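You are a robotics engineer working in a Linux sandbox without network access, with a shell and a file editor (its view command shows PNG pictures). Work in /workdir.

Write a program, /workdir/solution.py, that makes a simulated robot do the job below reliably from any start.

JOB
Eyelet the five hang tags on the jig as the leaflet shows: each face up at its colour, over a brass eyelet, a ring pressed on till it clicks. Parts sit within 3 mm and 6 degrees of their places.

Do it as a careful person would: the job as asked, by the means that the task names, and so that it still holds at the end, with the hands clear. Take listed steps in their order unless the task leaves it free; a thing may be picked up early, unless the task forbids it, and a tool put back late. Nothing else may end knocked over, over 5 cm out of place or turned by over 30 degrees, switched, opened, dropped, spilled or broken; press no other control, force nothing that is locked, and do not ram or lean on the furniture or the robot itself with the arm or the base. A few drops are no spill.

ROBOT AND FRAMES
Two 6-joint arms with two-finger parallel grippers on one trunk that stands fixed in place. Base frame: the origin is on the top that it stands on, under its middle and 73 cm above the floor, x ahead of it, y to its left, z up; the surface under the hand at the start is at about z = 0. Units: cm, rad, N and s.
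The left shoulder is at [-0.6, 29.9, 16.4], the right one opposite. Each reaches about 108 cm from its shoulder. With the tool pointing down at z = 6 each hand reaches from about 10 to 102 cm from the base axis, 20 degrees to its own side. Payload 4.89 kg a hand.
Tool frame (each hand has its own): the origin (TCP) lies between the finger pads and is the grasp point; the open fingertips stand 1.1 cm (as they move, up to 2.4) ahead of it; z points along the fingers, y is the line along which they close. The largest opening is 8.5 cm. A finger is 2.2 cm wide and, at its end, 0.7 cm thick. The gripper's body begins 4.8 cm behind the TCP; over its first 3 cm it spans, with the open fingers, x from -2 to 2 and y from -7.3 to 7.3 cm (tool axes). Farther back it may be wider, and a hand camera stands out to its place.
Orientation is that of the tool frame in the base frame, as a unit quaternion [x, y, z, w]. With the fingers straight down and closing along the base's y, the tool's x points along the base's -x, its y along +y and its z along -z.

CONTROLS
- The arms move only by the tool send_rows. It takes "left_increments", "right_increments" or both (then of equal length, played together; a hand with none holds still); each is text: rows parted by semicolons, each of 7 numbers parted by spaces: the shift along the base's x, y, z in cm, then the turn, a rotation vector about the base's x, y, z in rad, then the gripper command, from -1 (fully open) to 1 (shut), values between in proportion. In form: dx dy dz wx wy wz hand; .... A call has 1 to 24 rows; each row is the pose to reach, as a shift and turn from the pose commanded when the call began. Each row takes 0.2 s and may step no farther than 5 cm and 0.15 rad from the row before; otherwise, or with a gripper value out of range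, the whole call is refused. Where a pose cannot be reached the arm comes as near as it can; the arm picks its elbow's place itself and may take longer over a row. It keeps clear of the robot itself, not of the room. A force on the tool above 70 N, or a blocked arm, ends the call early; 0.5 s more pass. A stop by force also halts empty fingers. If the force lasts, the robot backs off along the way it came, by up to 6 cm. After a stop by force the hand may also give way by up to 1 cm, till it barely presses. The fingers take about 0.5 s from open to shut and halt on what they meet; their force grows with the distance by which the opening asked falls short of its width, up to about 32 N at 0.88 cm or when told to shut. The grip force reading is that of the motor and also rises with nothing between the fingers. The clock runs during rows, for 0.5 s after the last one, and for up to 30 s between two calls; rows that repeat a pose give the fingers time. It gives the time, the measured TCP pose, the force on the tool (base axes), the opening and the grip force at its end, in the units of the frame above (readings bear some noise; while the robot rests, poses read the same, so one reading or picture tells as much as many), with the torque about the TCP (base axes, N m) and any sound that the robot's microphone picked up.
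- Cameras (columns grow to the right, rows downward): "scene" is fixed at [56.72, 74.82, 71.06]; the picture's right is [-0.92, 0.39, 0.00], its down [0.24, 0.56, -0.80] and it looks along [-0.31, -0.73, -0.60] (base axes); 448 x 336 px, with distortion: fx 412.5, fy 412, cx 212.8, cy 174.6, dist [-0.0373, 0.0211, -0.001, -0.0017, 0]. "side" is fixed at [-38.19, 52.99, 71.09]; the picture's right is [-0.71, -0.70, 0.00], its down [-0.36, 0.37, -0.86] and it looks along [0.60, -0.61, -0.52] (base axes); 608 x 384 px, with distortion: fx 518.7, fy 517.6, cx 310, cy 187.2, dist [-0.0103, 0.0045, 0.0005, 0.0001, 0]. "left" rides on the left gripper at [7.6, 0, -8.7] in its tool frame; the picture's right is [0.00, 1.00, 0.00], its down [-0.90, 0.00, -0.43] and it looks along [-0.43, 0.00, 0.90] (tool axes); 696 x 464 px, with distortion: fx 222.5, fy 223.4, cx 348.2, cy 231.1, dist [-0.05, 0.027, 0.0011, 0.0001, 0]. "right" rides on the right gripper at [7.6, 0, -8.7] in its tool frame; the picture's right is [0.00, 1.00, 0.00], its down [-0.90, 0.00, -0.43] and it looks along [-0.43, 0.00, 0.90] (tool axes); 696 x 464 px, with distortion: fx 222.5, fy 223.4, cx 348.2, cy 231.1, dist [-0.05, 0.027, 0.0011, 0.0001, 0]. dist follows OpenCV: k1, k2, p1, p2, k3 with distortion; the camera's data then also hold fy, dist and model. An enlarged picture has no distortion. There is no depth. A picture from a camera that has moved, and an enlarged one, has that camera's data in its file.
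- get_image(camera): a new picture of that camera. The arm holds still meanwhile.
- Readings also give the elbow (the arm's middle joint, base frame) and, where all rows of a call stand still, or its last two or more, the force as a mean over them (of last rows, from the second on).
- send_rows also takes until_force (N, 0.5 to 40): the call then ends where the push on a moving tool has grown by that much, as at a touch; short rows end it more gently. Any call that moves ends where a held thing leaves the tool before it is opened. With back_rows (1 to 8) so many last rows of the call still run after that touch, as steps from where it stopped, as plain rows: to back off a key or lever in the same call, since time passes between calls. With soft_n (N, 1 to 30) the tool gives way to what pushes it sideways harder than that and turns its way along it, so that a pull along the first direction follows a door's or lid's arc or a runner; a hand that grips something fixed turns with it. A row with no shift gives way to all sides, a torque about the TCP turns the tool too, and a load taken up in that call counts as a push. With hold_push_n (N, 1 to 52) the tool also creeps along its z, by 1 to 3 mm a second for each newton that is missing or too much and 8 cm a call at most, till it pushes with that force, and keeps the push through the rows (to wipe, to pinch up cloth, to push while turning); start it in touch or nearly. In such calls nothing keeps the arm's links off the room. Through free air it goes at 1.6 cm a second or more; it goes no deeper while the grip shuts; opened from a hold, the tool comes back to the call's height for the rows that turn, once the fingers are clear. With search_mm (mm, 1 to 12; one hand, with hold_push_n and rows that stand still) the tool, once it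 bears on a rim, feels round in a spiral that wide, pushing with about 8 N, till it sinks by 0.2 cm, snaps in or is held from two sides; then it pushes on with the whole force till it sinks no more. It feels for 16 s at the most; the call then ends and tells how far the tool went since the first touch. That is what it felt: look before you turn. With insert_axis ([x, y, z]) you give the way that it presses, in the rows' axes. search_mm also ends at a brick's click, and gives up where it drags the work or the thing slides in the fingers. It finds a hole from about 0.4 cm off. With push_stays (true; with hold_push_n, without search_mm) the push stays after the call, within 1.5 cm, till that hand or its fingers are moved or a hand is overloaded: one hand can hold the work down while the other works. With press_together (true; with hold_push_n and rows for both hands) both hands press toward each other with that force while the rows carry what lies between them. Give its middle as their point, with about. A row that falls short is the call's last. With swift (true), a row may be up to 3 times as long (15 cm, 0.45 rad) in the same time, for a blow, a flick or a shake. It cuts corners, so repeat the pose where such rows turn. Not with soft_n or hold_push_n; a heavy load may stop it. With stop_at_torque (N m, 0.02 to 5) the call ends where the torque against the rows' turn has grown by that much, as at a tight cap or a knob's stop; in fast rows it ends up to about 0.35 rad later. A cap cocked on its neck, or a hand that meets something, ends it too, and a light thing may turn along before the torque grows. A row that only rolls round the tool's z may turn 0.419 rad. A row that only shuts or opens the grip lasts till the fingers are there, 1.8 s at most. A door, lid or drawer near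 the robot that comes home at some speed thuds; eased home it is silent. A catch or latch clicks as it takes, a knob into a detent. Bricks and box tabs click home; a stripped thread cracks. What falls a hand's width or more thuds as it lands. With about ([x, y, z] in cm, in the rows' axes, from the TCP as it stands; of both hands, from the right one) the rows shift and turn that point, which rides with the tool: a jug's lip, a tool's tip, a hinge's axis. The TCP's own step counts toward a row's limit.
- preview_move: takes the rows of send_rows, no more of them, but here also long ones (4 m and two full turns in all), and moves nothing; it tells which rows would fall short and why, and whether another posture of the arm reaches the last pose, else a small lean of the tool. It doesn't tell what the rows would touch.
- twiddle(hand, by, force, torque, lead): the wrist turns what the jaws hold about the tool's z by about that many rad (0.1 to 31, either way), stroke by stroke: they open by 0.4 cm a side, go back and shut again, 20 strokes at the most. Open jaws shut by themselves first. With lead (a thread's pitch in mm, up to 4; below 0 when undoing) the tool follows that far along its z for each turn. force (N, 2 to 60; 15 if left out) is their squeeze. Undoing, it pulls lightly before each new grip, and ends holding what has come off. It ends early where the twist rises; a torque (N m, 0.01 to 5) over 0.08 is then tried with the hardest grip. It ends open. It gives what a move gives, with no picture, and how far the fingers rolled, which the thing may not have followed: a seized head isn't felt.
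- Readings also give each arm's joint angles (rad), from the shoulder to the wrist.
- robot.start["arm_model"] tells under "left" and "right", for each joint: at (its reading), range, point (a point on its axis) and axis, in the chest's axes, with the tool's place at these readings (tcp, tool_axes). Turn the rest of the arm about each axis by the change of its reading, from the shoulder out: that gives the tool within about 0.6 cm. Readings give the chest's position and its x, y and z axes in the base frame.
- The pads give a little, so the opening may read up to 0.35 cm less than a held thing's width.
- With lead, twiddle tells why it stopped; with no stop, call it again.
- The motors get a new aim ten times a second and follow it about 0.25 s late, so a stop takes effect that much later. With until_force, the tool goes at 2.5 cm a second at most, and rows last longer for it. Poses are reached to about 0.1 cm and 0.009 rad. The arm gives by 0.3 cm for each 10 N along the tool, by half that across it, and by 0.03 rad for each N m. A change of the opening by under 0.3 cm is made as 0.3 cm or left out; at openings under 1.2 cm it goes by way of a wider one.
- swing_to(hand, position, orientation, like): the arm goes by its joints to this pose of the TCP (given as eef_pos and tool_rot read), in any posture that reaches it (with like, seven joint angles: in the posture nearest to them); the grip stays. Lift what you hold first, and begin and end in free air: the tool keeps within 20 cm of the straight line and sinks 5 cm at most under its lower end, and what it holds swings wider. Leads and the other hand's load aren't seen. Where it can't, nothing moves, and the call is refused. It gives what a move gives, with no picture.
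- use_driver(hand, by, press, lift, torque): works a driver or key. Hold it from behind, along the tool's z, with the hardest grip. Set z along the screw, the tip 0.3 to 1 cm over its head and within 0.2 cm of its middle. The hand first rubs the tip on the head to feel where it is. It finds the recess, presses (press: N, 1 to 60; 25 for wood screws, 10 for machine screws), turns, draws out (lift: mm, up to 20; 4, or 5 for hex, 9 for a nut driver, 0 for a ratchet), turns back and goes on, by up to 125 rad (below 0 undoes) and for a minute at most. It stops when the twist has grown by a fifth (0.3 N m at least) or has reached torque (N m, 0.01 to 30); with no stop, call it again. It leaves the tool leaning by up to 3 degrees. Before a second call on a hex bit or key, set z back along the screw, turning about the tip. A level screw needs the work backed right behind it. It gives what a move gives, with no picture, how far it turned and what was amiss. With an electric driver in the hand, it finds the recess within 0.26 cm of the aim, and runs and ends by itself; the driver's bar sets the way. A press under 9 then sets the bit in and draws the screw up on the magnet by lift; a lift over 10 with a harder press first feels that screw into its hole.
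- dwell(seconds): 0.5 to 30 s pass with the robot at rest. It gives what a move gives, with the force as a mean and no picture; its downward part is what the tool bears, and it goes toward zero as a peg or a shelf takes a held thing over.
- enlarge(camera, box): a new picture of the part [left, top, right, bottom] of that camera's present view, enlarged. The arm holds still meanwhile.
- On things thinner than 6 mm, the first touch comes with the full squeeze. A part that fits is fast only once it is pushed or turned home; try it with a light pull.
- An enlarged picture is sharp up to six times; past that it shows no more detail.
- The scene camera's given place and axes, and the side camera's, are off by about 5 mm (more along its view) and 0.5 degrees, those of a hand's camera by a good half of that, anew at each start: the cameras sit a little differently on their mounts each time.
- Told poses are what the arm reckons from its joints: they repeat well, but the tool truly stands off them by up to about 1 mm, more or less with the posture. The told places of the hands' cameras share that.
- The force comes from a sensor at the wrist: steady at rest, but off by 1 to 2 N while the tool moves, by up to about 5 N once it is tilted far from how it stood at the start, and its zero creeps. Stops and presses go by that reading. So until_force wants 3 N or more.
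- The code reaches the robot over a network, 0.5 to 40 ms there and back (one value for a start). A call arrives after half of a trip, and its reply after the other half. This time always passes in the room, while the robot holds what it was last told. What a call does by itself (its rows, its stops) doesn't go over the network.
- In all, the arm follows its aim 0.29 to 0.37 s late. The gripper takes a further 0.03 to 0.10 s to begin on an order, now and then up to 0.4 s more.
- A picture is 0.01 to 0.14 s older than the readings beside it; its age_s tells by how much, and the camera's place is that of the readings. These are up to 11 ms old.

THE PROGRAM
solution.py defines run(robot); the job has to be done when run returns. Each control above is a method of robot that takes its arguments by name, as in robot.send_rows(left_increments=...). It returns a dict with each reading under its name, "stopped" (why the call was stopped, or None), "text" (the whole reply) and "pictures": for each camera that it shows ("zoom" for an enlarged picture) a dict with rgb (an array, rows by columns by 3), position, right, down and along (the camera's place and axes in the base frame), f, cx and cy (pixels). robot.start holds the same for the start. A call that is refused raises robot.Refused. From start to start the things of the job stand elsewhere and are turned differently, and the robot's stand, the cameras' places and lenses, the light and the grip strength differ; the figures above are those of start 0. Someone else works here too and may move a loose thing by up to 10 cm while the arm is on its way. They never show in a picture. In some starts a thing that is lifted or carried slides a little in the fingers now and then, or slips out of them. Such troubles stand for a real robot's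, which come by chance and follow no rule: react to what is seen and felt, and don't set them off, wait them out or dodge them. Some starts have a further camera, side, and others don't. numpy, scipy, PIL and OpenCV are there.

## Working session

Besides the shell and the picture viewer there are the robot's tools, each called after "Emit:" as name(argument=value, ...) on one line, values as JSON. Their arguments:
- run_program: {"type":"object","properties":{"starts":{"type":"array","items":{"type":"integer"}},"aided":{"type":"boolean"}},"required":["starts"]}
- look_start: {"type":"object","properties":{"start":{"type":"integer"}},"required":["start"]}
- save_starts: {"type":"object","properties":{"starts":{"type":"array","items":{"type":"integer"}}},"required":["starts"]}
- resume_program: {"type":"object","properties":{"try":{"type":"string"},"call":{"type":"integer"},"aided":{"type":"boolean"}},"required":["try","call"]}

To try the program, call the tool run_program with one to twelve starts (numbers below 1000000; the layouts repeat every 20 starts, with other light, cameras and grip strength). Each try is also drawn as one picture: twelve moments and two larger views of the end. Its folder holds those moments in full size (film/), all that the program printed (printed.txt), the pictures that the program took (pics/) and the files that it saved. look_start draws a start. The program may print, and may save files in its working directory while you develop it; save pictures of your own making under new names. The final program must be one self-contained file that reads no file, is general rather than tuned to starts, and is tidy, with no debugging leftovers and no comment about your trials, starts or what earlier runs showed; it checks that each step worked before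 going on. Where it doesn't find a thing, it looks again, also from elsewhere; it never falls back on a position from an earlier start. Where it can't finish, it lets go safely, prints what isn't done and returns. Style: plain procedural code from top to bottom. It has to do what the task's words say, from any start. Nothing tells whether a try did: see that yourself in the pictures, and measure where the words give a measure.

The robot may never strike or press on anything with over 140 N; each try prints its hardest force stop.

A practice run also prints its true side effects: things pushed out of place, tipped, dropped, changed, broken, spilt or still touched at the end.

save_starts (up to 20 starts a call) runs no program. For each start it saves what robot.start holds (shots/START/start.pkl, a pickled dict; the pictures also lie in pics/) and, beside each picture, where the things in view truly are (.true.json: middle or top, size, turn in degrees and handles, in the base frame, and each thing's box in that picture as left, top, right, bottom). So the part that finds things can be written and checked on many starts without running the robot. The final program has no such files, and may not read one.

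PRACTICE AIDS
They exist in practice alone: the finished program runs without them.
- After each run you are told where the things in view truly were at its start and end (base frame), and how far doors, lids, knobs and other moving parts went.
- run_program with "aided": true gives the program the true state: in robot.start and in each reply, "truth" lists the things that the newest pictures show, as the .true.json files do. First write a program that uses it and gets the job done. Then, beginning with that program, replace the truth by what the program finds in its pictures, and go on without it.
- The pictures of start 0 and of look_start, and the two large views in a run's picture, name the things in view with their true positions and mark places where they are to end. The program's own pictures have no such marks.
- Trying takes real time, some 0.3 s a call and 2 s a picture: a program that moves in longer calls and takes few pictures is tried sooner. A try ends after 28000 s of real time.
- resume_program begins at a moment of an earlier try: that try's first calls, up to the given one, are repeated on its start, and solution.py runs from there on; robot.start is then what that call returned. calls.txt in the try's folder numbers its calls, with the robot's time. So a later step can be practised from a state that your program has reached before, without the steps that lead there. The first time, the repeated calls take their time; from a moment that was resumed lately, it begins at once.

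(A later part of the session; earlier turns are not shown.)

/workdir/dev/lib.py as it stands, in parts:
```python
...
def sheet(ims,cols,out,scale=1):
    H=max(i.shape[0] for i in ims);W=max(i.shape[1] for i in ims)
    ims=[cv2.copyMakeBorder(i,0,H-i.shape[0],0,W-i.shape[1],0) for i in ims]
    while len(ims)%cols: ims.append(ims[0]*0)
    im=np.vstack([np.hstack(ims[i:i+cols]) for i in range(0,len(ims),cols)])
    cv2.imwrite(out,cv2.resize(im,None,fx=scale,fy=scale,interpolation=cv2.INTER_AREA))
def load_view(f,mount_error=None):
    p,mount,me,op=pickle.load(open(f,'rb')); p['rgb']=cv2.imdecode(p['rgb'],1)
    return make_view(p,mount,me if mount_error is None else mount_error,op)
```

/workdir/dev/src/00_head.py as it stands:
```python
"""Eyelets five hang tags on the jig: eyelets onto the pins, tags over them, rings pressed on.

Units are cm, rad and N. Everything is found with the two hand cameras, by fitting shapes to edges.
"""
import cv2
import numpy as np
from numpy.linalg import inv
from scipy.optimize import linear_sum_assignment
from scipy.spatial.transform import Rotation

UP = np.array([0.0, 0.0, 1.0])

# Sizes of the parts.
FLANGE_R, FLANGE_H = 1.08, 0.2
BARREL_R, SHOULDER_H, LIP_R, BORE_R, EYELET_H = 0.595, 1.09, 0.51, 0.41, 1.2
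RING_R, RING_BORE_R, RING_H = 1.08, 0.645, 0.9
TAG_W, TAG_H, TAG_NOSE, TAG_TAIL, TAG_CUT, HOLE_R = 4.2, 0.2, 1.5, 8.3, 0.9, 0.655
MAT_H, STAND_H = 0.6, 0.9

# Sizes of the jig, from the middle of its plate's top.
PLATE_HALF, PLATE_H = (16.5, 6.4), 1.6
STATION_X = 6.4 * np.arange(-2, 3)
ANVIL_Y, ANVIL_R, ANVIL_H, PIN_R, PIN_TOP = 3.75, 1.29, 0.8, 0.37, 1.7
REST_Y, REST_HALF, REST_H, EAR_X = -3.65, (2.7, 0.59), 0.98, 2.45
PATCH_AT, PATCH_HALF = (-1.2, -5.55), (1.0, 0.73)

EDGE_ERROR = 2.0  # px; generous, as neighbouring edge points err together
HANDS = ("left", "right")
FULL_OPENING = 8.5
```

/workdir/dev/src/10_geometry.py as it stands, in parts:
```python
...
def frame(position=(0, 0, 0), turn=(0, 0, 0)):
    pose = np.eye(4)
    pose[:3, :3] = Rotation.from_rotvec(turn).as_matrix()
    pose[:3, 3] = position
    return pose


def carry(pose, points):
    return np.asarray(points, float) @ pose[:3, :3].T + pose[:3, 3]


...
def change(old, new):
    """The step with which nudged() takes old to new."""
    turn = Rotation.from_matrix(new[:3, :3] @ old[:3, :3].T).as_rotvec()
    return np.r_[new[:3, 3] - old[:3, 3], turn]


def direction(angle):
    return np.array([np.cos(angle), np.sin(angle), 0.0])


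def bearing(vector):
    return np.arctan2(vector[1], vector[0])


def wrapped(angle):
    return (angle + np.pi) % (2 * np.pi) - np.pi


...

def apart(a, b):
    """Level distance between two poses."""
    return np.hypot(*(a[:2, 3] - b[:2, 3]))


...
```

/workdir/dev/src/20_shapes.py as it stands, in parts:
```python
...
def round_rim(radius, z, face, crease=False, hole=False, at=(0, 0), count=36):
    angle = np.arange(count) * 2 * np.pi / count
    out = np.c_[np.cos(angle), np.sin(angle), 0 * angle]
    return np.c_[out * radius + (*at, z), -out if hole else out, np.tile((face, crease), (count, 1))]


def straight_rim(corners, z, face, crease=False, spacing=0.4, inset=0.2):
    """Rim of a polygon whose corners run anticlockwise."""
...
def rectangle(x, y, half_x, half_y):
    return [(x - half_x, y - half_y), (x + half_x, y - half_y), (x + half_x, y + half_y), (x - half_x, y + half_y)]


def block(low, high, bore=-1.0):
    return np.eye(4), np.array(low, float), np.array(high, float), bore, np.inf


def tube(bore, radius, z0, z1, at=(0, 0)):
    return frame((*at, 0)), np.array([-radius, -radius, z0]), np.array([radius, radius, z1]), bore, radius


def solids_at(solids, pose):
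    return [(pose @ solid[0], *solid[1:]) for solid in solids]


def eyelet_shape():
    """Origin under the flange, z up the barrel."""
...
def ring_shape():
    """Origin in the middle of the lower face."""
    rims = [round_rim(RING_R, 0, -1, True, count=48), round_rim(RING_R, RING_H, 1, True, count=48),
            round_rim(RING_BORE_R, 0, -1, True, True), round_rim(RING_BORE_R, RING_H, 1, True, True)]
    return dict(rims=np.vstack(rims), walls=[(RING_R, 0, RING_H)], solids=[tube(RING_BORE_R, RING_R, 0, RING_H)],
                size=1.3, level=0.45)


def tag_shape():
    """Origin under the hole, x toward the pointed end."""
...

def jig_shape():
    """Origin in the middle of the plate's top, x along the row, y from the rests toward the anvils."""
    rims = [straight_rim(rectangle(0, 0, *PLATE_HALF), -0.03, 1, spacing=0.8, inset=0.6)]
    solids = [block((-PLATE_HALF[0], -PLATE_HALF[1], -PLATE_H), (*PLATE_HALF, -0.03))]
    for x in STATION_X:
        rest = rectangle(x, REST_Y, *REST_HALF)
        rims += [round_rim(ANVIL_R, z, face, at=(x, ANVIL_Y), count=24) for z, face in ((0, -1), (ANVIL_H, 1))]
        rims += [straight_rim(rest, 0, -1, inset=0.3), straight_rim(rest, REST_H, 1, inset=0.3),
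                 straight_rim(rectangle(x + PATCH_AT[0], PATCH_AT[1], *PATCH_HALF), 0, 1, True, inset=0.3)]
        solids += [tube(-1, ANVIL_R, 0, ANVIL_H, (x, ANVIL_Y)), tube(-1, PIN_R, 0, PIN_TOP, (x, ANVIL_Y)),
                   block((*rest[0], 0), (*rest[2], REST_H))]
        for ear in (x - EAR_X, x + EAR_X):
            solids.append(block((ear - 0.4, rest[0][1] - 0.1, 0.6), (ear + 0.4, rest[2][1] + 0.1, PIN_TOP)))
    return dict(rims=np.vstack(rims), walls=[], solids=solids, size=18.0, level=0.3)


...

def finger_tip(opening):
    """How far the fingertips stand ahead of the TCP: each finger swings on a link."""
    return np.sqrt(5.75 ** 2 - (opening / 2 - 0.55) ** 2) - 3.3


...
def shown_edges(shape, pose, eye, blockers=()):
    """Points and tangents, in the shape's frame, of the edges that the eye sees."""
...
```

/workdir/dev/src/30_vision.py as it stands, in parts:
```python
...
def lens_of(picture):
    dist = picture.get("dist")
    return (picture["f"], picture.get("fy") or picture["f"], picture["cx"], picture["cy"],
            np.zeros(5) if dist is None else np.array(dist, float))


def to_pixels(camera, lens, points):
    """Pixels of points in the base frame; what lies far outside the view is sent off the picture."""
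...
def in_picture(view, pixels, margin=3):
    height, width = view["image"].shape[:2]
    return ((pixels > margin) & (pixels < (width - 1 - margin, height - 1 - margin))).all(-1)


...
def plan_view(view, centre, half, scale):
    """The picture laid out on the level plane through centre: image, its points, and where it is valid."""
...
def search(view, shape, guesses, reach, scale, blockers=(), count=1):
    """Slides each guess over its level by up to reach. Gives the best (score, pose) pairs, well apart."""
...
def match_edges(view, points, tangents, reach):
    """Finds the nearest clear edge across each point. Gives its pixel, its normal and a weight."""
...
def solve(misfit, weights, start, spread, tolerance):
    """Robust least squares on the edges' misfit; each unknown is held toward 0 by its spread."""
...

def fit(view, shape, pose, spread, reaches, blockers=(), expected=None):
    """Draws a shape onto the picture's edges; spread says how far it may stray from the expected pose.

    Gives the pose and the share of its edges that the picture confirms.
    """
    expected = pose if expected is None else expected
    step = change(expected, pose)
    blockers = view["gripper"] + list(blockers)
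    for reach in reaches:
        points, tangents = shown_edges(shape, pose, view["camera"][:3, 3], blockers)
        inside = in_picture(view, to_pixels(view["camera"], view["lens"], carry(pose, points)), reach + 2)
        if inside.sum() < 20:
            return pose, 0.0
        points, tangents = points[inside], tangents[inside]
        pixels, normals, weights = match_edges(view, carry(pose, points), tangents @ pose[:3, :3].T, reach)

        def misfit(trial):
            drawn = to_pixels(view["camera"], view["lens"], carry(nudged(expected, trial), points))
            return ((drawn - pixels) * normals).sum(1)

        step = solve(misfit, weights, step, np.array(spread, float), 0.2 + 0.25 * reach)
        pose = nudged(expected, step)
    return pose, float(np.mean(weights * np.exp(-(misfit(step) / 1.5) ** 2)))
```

```bash
cd /workdir; python3 - <<'EOF'
p='dev/src/30_vision.py'; s=open(p).read()
s=s.replace('''    return (picture["f"], picture.get("fy") or picture["f"], picture["cx"], picture["cy"],''','''    return (picture["f"], picture.get("fy") or picture["f"], picture["cx"] - 0.5, picture["cy"] - 0.5,''')
open(p,'w').write(s)
EOF
python3 dev/t2.py -1 1 | tail -11; python3 - <<'EOF'
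import pickle
s=pickle.load(open('/workdir/shots/0/start.pkl','rb'))
print(s['arm_model']['right'])
print(s.keys())
EOF
```

```text
runs/007_start0 left [-0.061 -0.179 -0.182 -0.005  0.001  0.001] [26.66   0.761  1.603] [-0.005  0.004]
runs/007_start0 right [-0.165  0.1    0.063 -0.004 -0.005 -0.001] [26.654  0.711  2.323] [-0.003  0.003]
runs/007_start21 left [-0.166  0.077  0.236 -0.003 -0.002  0.001] [24.465  0.56   1.928] [-0.01   0.004]
runs/007_start21 right [-0.071  0.06   0.073 -0.004 -0.003 -0.001] [24.551  0.611  2.157] [-0.01   0.004]
runs/007_start42 left [ 0.013 -0.075 -0.137  0.001 -0.    -0.001] [28.936  6.759  2.26 ] [-0.014 -0.003]
runs/007_start42 right [-0.1   -0.135 -0.194 -0.004 -0.002 -0.001] [28.829  6.872  1.515] [-0.016 -0.005]
runs/007_start8 left [ 0.141  0.106  0.153  0.003 -0.    -0.002] [24.639 -0.973  2.384] [ 0.003 -0.001]
runs/007_start8 right [ 0.043  0.033  0.159 -0.     0.    -0.   ] [24.668 -0.966  2.443] [ 0.004 -0.002]
[-0.018  0.007  0.006 -0.007  0.   ] [0.028 0.022 0.03  0.015 0.018]
[-0.016  0.     0.018  0.808] [0.019 0.01  0.023 0.032]
[-0.005 -0.001 -0.     0.802] [0.007 0.01  0.    0.033]
{'at': [-0.42987, 0.09983, 0.0, 1.60378, 1.70379, 1.57045, -0.42953], 'range': [[-2.96706, 2.96706], [-1.65806, 1.95477], [0.0, 0.0], [0.03491, 2.86234], [-1.15192, 4.76475], [-2.96706, 2.96706], [-3.05433, 3.05433]], 'point': [[6.0, -42.0, 0.0], [11.75, -29.46, 0.0], [11.75, -29.46, 0.0], [10.14, -43.13, 42.29], [45.46, -59.32, 37.1], [50.76, -47.78, 37.1], [59.85, -51.94, 27.1]], 'axis': [[0.0, 0.0, 1.0], [0.4168, 0.909, 0.0], [0.0, 0.0, 0.0], [0.4168, 0.909, 0.0], [-0.4168, -0.909, 0.0], [-0.909, 0.4168, -0.0001], [0.0002, 0.0003, -1.0]], 'slides': [False, False, False, False, False, False, False], 'tcp': [59.85, -51.94, 12.89], 'tool_axes':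 [[-1.0, 0.0003, -0.0002], [0.0003, 1.0, 0.0003], [0.0002, 0.0003, -1.0]]}
dict_keys(['stopped', 'text', 't', 'left_eef_pos', 'left_tool_rot', 'left_force', 'left_ft_torque', 'left_width', 'left_grasp_force', 'left_joint angles', 'left_elbow', 'right_eef_pos', 'right_tool_rot', 'right_force', 'right_ft_torque', 'right_width', 'right_grasp_force', 'right_joint angles', 'right_elbow', 'chest position', 'chest axes', 'pictures', 'arm_model'])
```

```bash
cd /workdir; grep -E '^   t' runs/007_start0/printed.txt | cut -c1-110 | head -70; head -c 1500 runs/007_start0/calls.txt
```

```text
   t4.9 l n21 [40. 40. 35.] err [-0.01  0.02  0.04] F [-0.2, -0.3, 0.0] w 8.51 0.1   
   t8.5 r n15 [ 40. -42.  35.] err [ 0.    0.01 -0.04] F [0.0, -0.9, 0.4] w 8.51 0.0   
   t11.9 l n14 [26.7  0.7 24.2] err [ 0.01 -0.02 -0.06] F [0.1, -0.1, -0.3] w 8.51 0.0   
   t15.0 l n12 [26.7  0.7 14.2] err [ 0.   -0.02  0.02] F [-0.2, -0.2, 0.2] w 8.51 0.0   
   t18.0 l n12 [26.7  0.7  9.2] err [-0.02  0.01  0.02] F [-0.2, -0.5, 0.3] w 8.51 0.0   
   t21.3 l n13 [26.7  0.7 14.2] err [-0.01  0.   -0.03] F [-0.4, -0.3, -0.5] w 8.51 0.0   
   t24.4 l n12 [26.7  0.7  9.2] err [0.01 0.01 0.07] F [-0.5, -0.1, 0.1] w 8.51 0.0   
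   t28.7 l n18 [26.7  0.7 10. ] err [ 0.02  0.02 -0.07] F [-0.1, -0.1, -0.5] w 8.51 0.2   
   t30.5 l n6 [26.7  0.7 10.2] err [ 0.    0.02 -0.01] F [-0.1, 0.0, -0.3] w 8.51 0.0   
   t31.5 l n2 [26.73  0.72 10.19] err [ 0.04 -0.03  0.02] F [-0.1, -0.2, -0.5] w 8.51 0.0   
   t32.6 l n2 [26.8   0.69 10.21] err [-0.04  0.    0.  ] F [-0.3, -0.1, -0.3] w 8.51 0.0   
   t33.6 l n2 [26.81  0.69 10.21] err [-0.05  0.    0.  ] F [-0.3, -0.2, -0.4] w 8.51 0.1   
   t34.6 l n2 [26.71  0.69 10.21] err [0.05 0.   0.  ] F [-0.2, -0.3, -0.7] w 8.51 0.1   
   t35.6 l n2 [26.66  0.69 10.21] err [0.04 0.04 0.01] F [0.0, 0.0, -0.7] w 8.51 0.0   
   t36.7 l n2 [26.7   0.78 10.22] err [ 0.   -0.05  0.  ] F [-0.2, 0.0, -0.7] w 8.51 0.1   
   t37.7 l n2 [26.7   0.78 10.22] err [ 0.   -0.05  0.  ] F [-0.1, -0.1, -0.5] w 8.51 0.0   
   t38.7 l n2 [26.7   0.63 10.22] err [0.  0.1 0. ] F [-0.2, -0.1, -0.8] w 8.51 0.0   
   t39.7 l n2 [26.7   0.73  9.22] err [ 0.02 -0.02  0.05] F [0.0, -0.1, -0.1] w 8.51 0.1   
   t40.8 l n2 [26.72  0.71  9.07] err [-0.01  0.   -0.02] F [0.1, 0.2, 0.1] w 8.51 0.0   
   t41.8 l n2 [26.71  0.71  9.25] err [-0.02 -0.01 -0.09] F [-0.2, 0.2, 0.2] w 8.51 0.1   
   t43.4 l n3 [26.69  0.7   9.16] err [-0.01  0.04  0.09] F [-0.5, 0.1, 0.2] w 1.15 0.0   {'left_mean force': 
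   t44.6 l n3 [26.7  0.7  5.4] err [-0.03 -0.1  -0.05] F [0.0, -0.4, 0.2] w 1.15 0.0   
   t47.3 l n16 [26.7  0.7  3.9] err [ 0.01 -0.04  0.76] F [0.1, 0.0, 0.6] w 1.15 0.1 {'until_force': 4} stoppe
   t49.3 l n2 [26.7  0.7  7.2] err [-0.02  0.08  0.04] F [0.1, -0.5, -0.5] w 1.15 0.1   
   t51.1 l n3 [26.68  0.78  7.24] err [0. 0. 0.] F [-0.1, -0.5, -0.4] w 4.24 0.1   {'left_mean force': [-0.15,
   t52.2 l n2 [26.7  0.7  5.4] err [ 0.    0.03 -0.07] F [0.0, 0.0, -0.3] w 4.24 0.1   
   t54.8 l n16 [26.7  0.7  3.9] err [-0.02 -0.01  0.73] F [0.2, -0.2, -0.2] w 4.24 0.0 {'until_force': 4} stop
   t56.8 l n2 [26.7  0.7  7.2] err [-0.07 -0.02 -0.05] F [-0.3, -0.2, -0.2] w 4.24 0.1   
   t58.5 l n3 [26.63  0.68  7.15] err [-0.01  0.   -0.01] F [-0.1, -0.2, 0.0] w 8.51 0.1   {'left_mean force':
   t62.9 l n19 [40. 40. 35.] err [0.05 0.03 0.02] F [0.0, 0.2, -0.5] w 8.51 0.0   
   t66.5 r n15 [26.7  0.7 24.2] err [-0.02  0.05  0.03] F [-0.1, -0.1, 0.6] w 8.51 0.0   
   t70.8 r n18 [26.7   0.71 15.63] err [-0.02  0.   -0.07] F [-0.1, -0.2, 1.2] w 8.51 0.1   
   t72.2 r n4 [26.7  0.7 14.2] err [ 0.04 -0.07  0.05] F [0.1, 0.4, 1.0] w 8.51 0.0   
   t75.2 r n12 [26.7  0.7  9.2] err [-0.01 -0.01  0.  ] F [-0.1, 0.3, 1.3] w 8.51 0.1   
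   t78.5 r n13 [26.7  0.7 14.2] err [0.   0.01 0.03] F [0.2, 0.1, 0.2] w 8.51 0.1   
   t81.6 r n12 [26.7  0.7  9.2] err [ 0.    0.03 -0.04] F [0.0, 0.4, 1.2] w 8.51 0.1   
   t85.0 r n14 [26.7  0.7 10.2] err [-0.03 -0.02  0.02] F [-0.1, 0.1, 0.7] w 8.51 0.1   
   t86.1 r n2 [26.7   0.68 10.22] err [-0.02  0.   -0.01] F [-0.1, 0.4, 0.6] w 8.51 0.0   
   t87.1 r n2 [26.71  0.68 10.21] err [ 0.07 -0.01 -0.04] F [0.1, 0.4, 0.3] w 8.51 0.1   
   t88.1 r n2 [26.83  0.67 10.17] err [-0.05  0.    0.01] F [0.0, 0.2, 0.2] w 8.51 0.1   
   t89.1 r n2 [26.73  0.67 10.18] err [0.05 0.   0.  ] F [-0.2, 0.0, 0.3] w 8.51 0.0   
   t90.2 r n2 [26.68  0.67 10.18] err [-0.01  0.04  0.  ] F [-0.3, 0.1, 0.2] w 8.51 0.1   
   t91.2 r n2 [26.67  0.76 10.18] err [ 0.   -0.05  0.  ] F [-0.1, 0.2, 0.3] w 8.51 0.0   
   t92.2 r n2 [26.67  0.76 10.18] err [0.04 0.06 0.04] F [-0.5, 0.2, 0.4] w 8.51 0.1   
   t93.2 r n2 [26.71  0.72 10.22] err [-0.04 -0.01 -0.04] F [0.1, 0.3, 0.5] w 8.51 0.0   
   t94.2 r n2 [26.67  0.71  9.18] err [ 0.03 -0.01  0.09] F [0.0, 0.3, 0.8] w 8.51 0.0   
   t95.3 r n2 [26.7   0.7   9.07] err [-0.03 -0.01 -0.03] F [-0.4, 0.0, 0.7] w 8.51 0.0   
   t96.3 r n2 [26.67  0.69  9.24] err [-0.01  0.02  0.01] F [-0.2, 0.1, 0.8] w 8.51 0.0   
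   t97.9 r n3 [26.66  0.71  9.25] err [ 0.    0.   -0.01] F [-0.3, 0.1, 0.8] w 1.2 0.1   {'left_mean force': [
   t99.1 r n3 [26.7  0.7  5.4] err [-0.07 -0.03 -0.02] F [-0.4, 0.2, 0.9] w 1.2 0.1   
   t101.9 r n16 [26.7  0.7  3.9] err [0.   0.   0.71] F [0.0, 0.2, 1.3] w 1.2 0.0 {'until_force': 4} stopped i
   t103.9 r n2 [26.7  0.7  7.2] err [0.03 0.   0.01] F [-0.3, 0.1, 0.4] w 1.2 0.1   
   t105.5 r n3 [26.73  0.7   7.21] err [ 0.    0.   -0.01] F [-0.1, 0.0, 0.4] w 4.19 0.0   {'left_mean force':
   t106.5 r n2 [26.7  0.7  5.4] err [-0.01 -0.04  0.01] F [-0.3, 0.0, 0.8] w 4.19 0.1   
   t109.6 r n17 [26.7  0.7  3.9] err [-0.02 -0.01  0.52] F [-0.6, 0.6, 1.0] w 4.19 0.0 {'until_force': 4} stop
   t111.7 r n2 [26.7  0.7  7.2] err [-0.02  0.02  0.01] F [-0.3, 0.8, 0.2] w 4.19 0.1   
   t113.3 r n3 [26.68  0.72  7.21] err [ 0.    0.   -0.01] F [-0.4, 0.9, 0.4] w 8.51 0.1   {'left_mean force':
   t117.9 r n20 [ 40. -42.  35.] err [0.05 0.   0.05] F [-0.2, 0.8, 0.6] w 8.51 0.1   
1 4.9 s send_rows
2 8.5 s send_rows
3 11.9 s send_rows
4 11.9 s get_image
5 15.0 s send_rows
6 15.0 s get_image
7 18.0 s send_rows
8 18.1 s get_image
9 18.1 s enlarge
10 21.3 s send_rows
11 21.3 s get_image
12 24.4 s send_rows
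13 24.4 s get_image
14 24.4 s enlarge
15 28.7 s send_rows
16 30.5 s send_rows
17 31.5 s send_rows
18 32.6 s send_rows
19 33.6 s send_rows
20 34.6 s send_rows
21 35.6 s send_rows
22 36.7 s send_rows
23 37.7 s send_rows
24 38.7 s send_rows
25 39.7 s send_rows
26 40.8 s send_rows
27 41.8 s send_rows
28 43.4 s send_rows
29 44.6 s send_rows
30 47.3 s send_rows
31 48.3 s dwell
32 49.3 s send_rows
33 51.1 s send_rows
34 52.2 s send_rows
35 54.8 s send_rows
36 55.8 s dwell
37 56.8 s send_rows
38 58.5 s send_rows
39 62.9 s send_rows
40 66.5 s send_rows
41 66.5 s get_image
42 70.8 s send_rows
43 72.2 s send_rows
44 72.2 s get_image
45 75.2 s send_rows
46 75.2 s get_image
47 75.3 s enlarge
48 78.5 s send_rows
49 78.5 s get_image
50 81.6 s send_rows
51 81.6 s get_image
52 81.6 s enlarge
53 85.0 s send_rows
54 86.1 s send_rows
55 87.1 s send_rows
56 88.1 s send_rows
57 89.1 s send_rows
58 90.2 s send_rows
59 91.2 s send_rows
60 92.2 s send_rows
61 93.2 s send_rows
62 94.2 s send_rows
63 95.3 s send_rows
64 96.3 s send_rows
65 97.9 s send_rows
66 99.1 s send_rows
67 101.9 s send_rows
68 102.9 s dwell
69 103.9 s send_rows
70 105.5 s send_rows
71 106.5 s send_rows
72 109.6 s send_rows
73 110.6 s dwell
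74 111.7 s send_rows
75 113.3 s send_rows
76 117.9 s send_rows
```

```bash
cd /workdir; python3 - <<'EOF'
import re
p='dev/src/00_head.py'; s=open(p).read()
s=s[:s.index('EDGE_ERROR')]+'''# The robot.
HANDS = ("left", "right")
SIDE = {"left": 1, "right": -1}
FULL_OPENING = 8.5
WRIST_BACK, WRIST_SIDE = 24.2, 13.3  # the wrist's middle: behind the TCP, and beside the arm's plane
WRIST_REACH, ROLL_LIMIT = (24.6, 91.0), 2.9
EDGE_ERROR = 2.0  # px; generous, as neighbouring edge points err together

# How each kind of part is handled: its width, the fingertips' height over its foot, where along it they
# grip, how high it sits over the anvil, and how high the peg that it goes over ends.
PARTS = {
    "eyelet": dict(width=2 * BARREL_R, tips=0.42, grip_x=0.0, seat=0.0, peg=PIN_TOP - ANVIL_H),
    "tag": dict(width=TAG_W, tips=-0.45, grip_x=-1.0, seat=FLANGE_H, peg=EYELET_H),
    "ring": dict(width=2 * RING_R, tips=0.28, grip_x=0.0, seat=FLANGE_H + TAG_H, peg=EYELET_H),
}
HOVER = 5.0
'''
open(p,'w').write(s)

p='dev/src/10_geometry.py'; s=open(p).read()
s=s.replace('''def direction(angle):''','''def stepped(pose, step):
    """The pose shifted by step[:3] and turned by step[3:6], in its own axes."""
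    return pose @ frame(step[:3], step[3:6])


def spun(angle):
    return frame(turn=(0, 0, angle))


def direction(angle):''')
s=s.replace('''def wrapped(angle):''','''def around(count):
    return np.arange(count) * 2 * np.pi / count


def wrapped(angle):''')
s=s.replace('''def apart(a, b):''','''def lean_to(axis):
    """The shortest turn that takes the upward direction to axis."""
    across = np.cross(UP, axis)
    return across * np.arctan2(np.linalg.norm(across), axis[2]) / (np.linalg.norm(across) + 1e-12)


def apart(a, b):''')
open(p,'w').write(s)

p='dev/src/20_shapes.py'; s=open(p).read()
s=s.replace("    angle = np.arange(count) * 2 * np.pi / count\n","    angle = around(count)\n")
a=s.index('def jig_shape'); b=s.index('def finger_tip')
s=s[:a]+'''def anvil_shape():
    """Origin in the middle of its top."""
    pin = PIN_TOP - ANVIL_H
    rims = [round_rim(ANVIL_R, -ANVIL_H, -1, count=60), round_rim(ANVIL_R, 0, 1, True, count=60),
            round_rim(PIN_TIP_R, pin, 1, True, count=16)]
    solids = [tube(-1, ANVIL_R, -ANVIL_H, 0), tube(-1, PIN_R, 0, pin - 0.3), tube(-1, PIN_TIP_R, 0, pin)]
    return dict(rims=np.vstack(rims), walls=[(ANVIL_R, -ANVIL_H, 0)], solids=solids, size=1.5, level=0.0)


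def leaflet_shape():
    """Origin in the middle of its foot, x pointing behind it. Only the foot's edge and corners are drawn."""
    rims = straight_rim(rectangle(30, 0, 30, LEAFLET_HALF), 0, 1, True, spacing=0.5)
    return dict(rims=rims[rims[:, 0] < 2], walls=[], solids=[], size=LEAFLET_HALF, level=0.0)


SHAPES = {"eyelet": eyelet_shape(), "ring": ring_shape(), "tag": tag_shape(), "anvil": anvil_shape(),
          "leaflet": leaflet_shape()}


def seat(station, kind):
    """Where a part belongs, in the jig's frame."""
    height = ANVIL_H + (PARTS[kind]["seat"] if kind in PARTS else 0)
    return frame((STATION_X[station], ANVIL_Y, height), (0, 0, np.pi / 2))


def jig_shape(laid, outline=True):
    """The jig with the (station, kind) pairs laid on it; the plate's bevelled outline is no exact edge.

    Origin in the middle of the plate's top, x along the row, y from the rests toward the anvils.
    """
    rims = [straight_rim(rectangle(0, 0, *np.subtract(PLATE_HALF, 0.08)), 0, 1, spacing=0.8, inset=0.6)] * outline
    solids = [block((-PLATE_HALF[0], -PLATE_HALF[1], -PLATE_H), (*PLATE_HALF, -0.03))]
    for x in STATION_X:
        rest = rectangle(x, REST_Y, *REST_HALF)
        rims += [round_rim(ANVIL_R, z, face, at=(x, ANVIL_Y), count=24) for z, face in ((0, -1), (ANVIL_H, 1))]
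        rims += [straight_rim(rest, 0, -1, inset=0.3), straight_rim(rest, REST_H, 1, inset=0.3),
                 straight_rim(rectangle(x + PATCH_AT[0], PATCH_AT[1], *PATCH_HALF), 0, 1, True, inset=0.3)]
        solids += [tube(-1, ANVIL_R, 0, ANVIL_H, (x, ANVIL_Y)), tube(-1, PIN_R, 0, PIN_TOP, (x, ANVIL_Y)),
                   block((*rest[0], 0), (*rest[2], REST_H))]
        for ear in (x - EAR_X, x + EAR_X):
            solids.append(block((ear - 0.3, rest[0][1] - 0.1, 0.6), (ear + 0.3, rest[2][1] + 0.1, PIN_TOP)))
    for station, kind in laid:
        pose, own = seat(station, kind), SHAPES[kind]["rims"][::3]
        rims.append(np.c_[carry(pose, own[:, :3]), own[:, 3:6] @ pose[:3, :3].T, own[:, 6:]])
        solids += solids_at(SHAPES[kind]["solids"], pose)
    return dict(rims=np.vstack(rims), walls=[], solids=solids, size=18.0, level=0.3)


'''+s[b:]
open(p,'w').write(s)
p='dev/src/00_head.py'; s=open(p).read()
s=s.replace("ANVIL_Y, ANVIL_R, ANVIL_H, PIN_R, PIN_TOP = 3.75, 1.29, 0.8, 0.37, 1.7","ANVIL_Y, ANVIL_R, ANVIL_H, PIN_R, PIN_TIP_R, PIN_TOP = 3.75, 1.29, 0.8, 0.37, 0.2, 1.7")
s=s.replace("MAT_H, STAND_H = 0.6, 0.9\n","MAT_H, STAND_H = 0.6, 0.9\nLEAFLET_HALF, LEAFLET_H, LEAFLET_SLOPE = 19.0, 27.0, 0.42\n")
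open(p,'w').write(s)

p='dev/src/30_vision.py'; s=open(p).read()
a=s.index('def fit(')
s=s[:a]+'''def edge_pairs(view, shape, pose, reach, blockers=()):
    """The shape's points that the view shows, each with the picture's edge nearest to it."""
    points, tangents = shown_edges(shape, pose, view["camera"][:3, 3], view["gripper"] + list(blockers))
    inside = in_picture(view, to_pixels(view["camera"], view["lens"], carry(pose, points)), reach + 2)
    if inside.sum() < 20:
        return None
    points, tangents = points[inside], tangents[inside]
    return (points, *match_edges(view, carry(pose, points), tangents @ pose[:3, :3].T, reach))


def misfit_of(pairs, camera, lens, pose):
    points, pixels, normals, _ = pairs
    return ((to_pixels(camera, lens, carry(pose, points)) - pixels) * normals).sum(1)


def fit(view, shape, pose, spread, reach, blockers=(), expected=None):
    """Draws a shape onto the edges within reach (cm) of it.

    spread says how far it may stray from the expected pose, in that pose's axes.
    Gives the share of its edges that the picture confirms, and the pose.
    """
    expected = pose if expected is None else expected
    step = change(np.eye(4), inv(expected) @ pose)
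    widest = max(3.0, reach * view["lens"][0] / np.linalg.norm(pose[:3, 3] - view["camera"][:3, 3]))
    for span in np.r_[np.geomspace(widest, 2, 2 + int(2.5 * np.log(widest / 2))), 2]:
        pairs = edge_pairs(view, shape, pose, span, blockers)
        if pairs is None:
            return 0.0, pose
        step = solve(lambda trial: misfit_of(pairs, view["camera"], view["lens"], stepped(expected, trial)),
                     pairs[3], step, np.array(spread, float), 0.2 + 0.25 * span)
        pose = stepped(expected, step)
    errors = misfit_of(pairs, view["camera"], view["lens"], pose)
    return float(np.mean(pairs[3] * np.exp(-(errors / 1.5) ** 2))), pose
'''
open(p,'w').write(s)
EOF
cat > dev/t4.py <<'EOF'
exec(open('/workdir/dev/lib.py').read())
ims=[]
for s,i in ((0,7),(21,7),(42,7),(8,0)):
    v=load_view(f'runs/007_start{s}/v{i:03d}.pkl')
    im,pts,val=plan_view(v,np.array([30,0,.6]),200,4)
    im=np.clip(im,0,255).astype(np.uint8)[:,:,::-1].copy(); im[~val]//=3
    t=time.time(); r=search(v,SHAPES['leaflet'],[frame((48,0,.6),(0,0,a)) for a in np.arange(-.3,.31,.02)],12,3,count=3)
    print([(round(a,2),p[:2,3],round(bearing(p[:3,0]),2)) for a,p in r],time.time()-t)
    for q in carry(r[0][1],SHAPES['leaflet']['rims'][:,:3]): cv2.circle(im,(int((q[0]-30)*4+200),int(q[1]*4+200)),1,(255,0,255),-1)
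    ims.append(im)
sheet(ims,2,'dev/m.png',1.3)
EOF
python3 dev/t4.py
```

```text
[(0.64, array([45.333,  6.333]), np.float64(0.0)), (0.64, array([45.333, -3.667]), np.float64(0.0)), (0.63, array([45.333,  4.333]), np.float64(0.0))] 0.027011394500732422
[(0.64, array([45.333, -4.   ]), np.float64(0.0)), (0.64, array([45.333,  5.333]), np.float64(0.0)), (0.63, array([45., -2.]), np.float64(0.0))] 0.027264833450317383
[(0.65, array([49.667,  2.   ]), np.float64(0.0)), (0.63, array([49.667, 11.667]), np.float64(0.0)), (0.62, array([49.667,  4.   ]), np.float64(0.0))] 0.02651691436767578
[(0.64, array([45.667, -5.   ]), np.float64(0.0)), (0.62, array([45.667, -3.   ]), np.float64(0.0)), (0.62, array([45.667, -1.   ]), np.float64(0.0))] 0.0264739990234375
```

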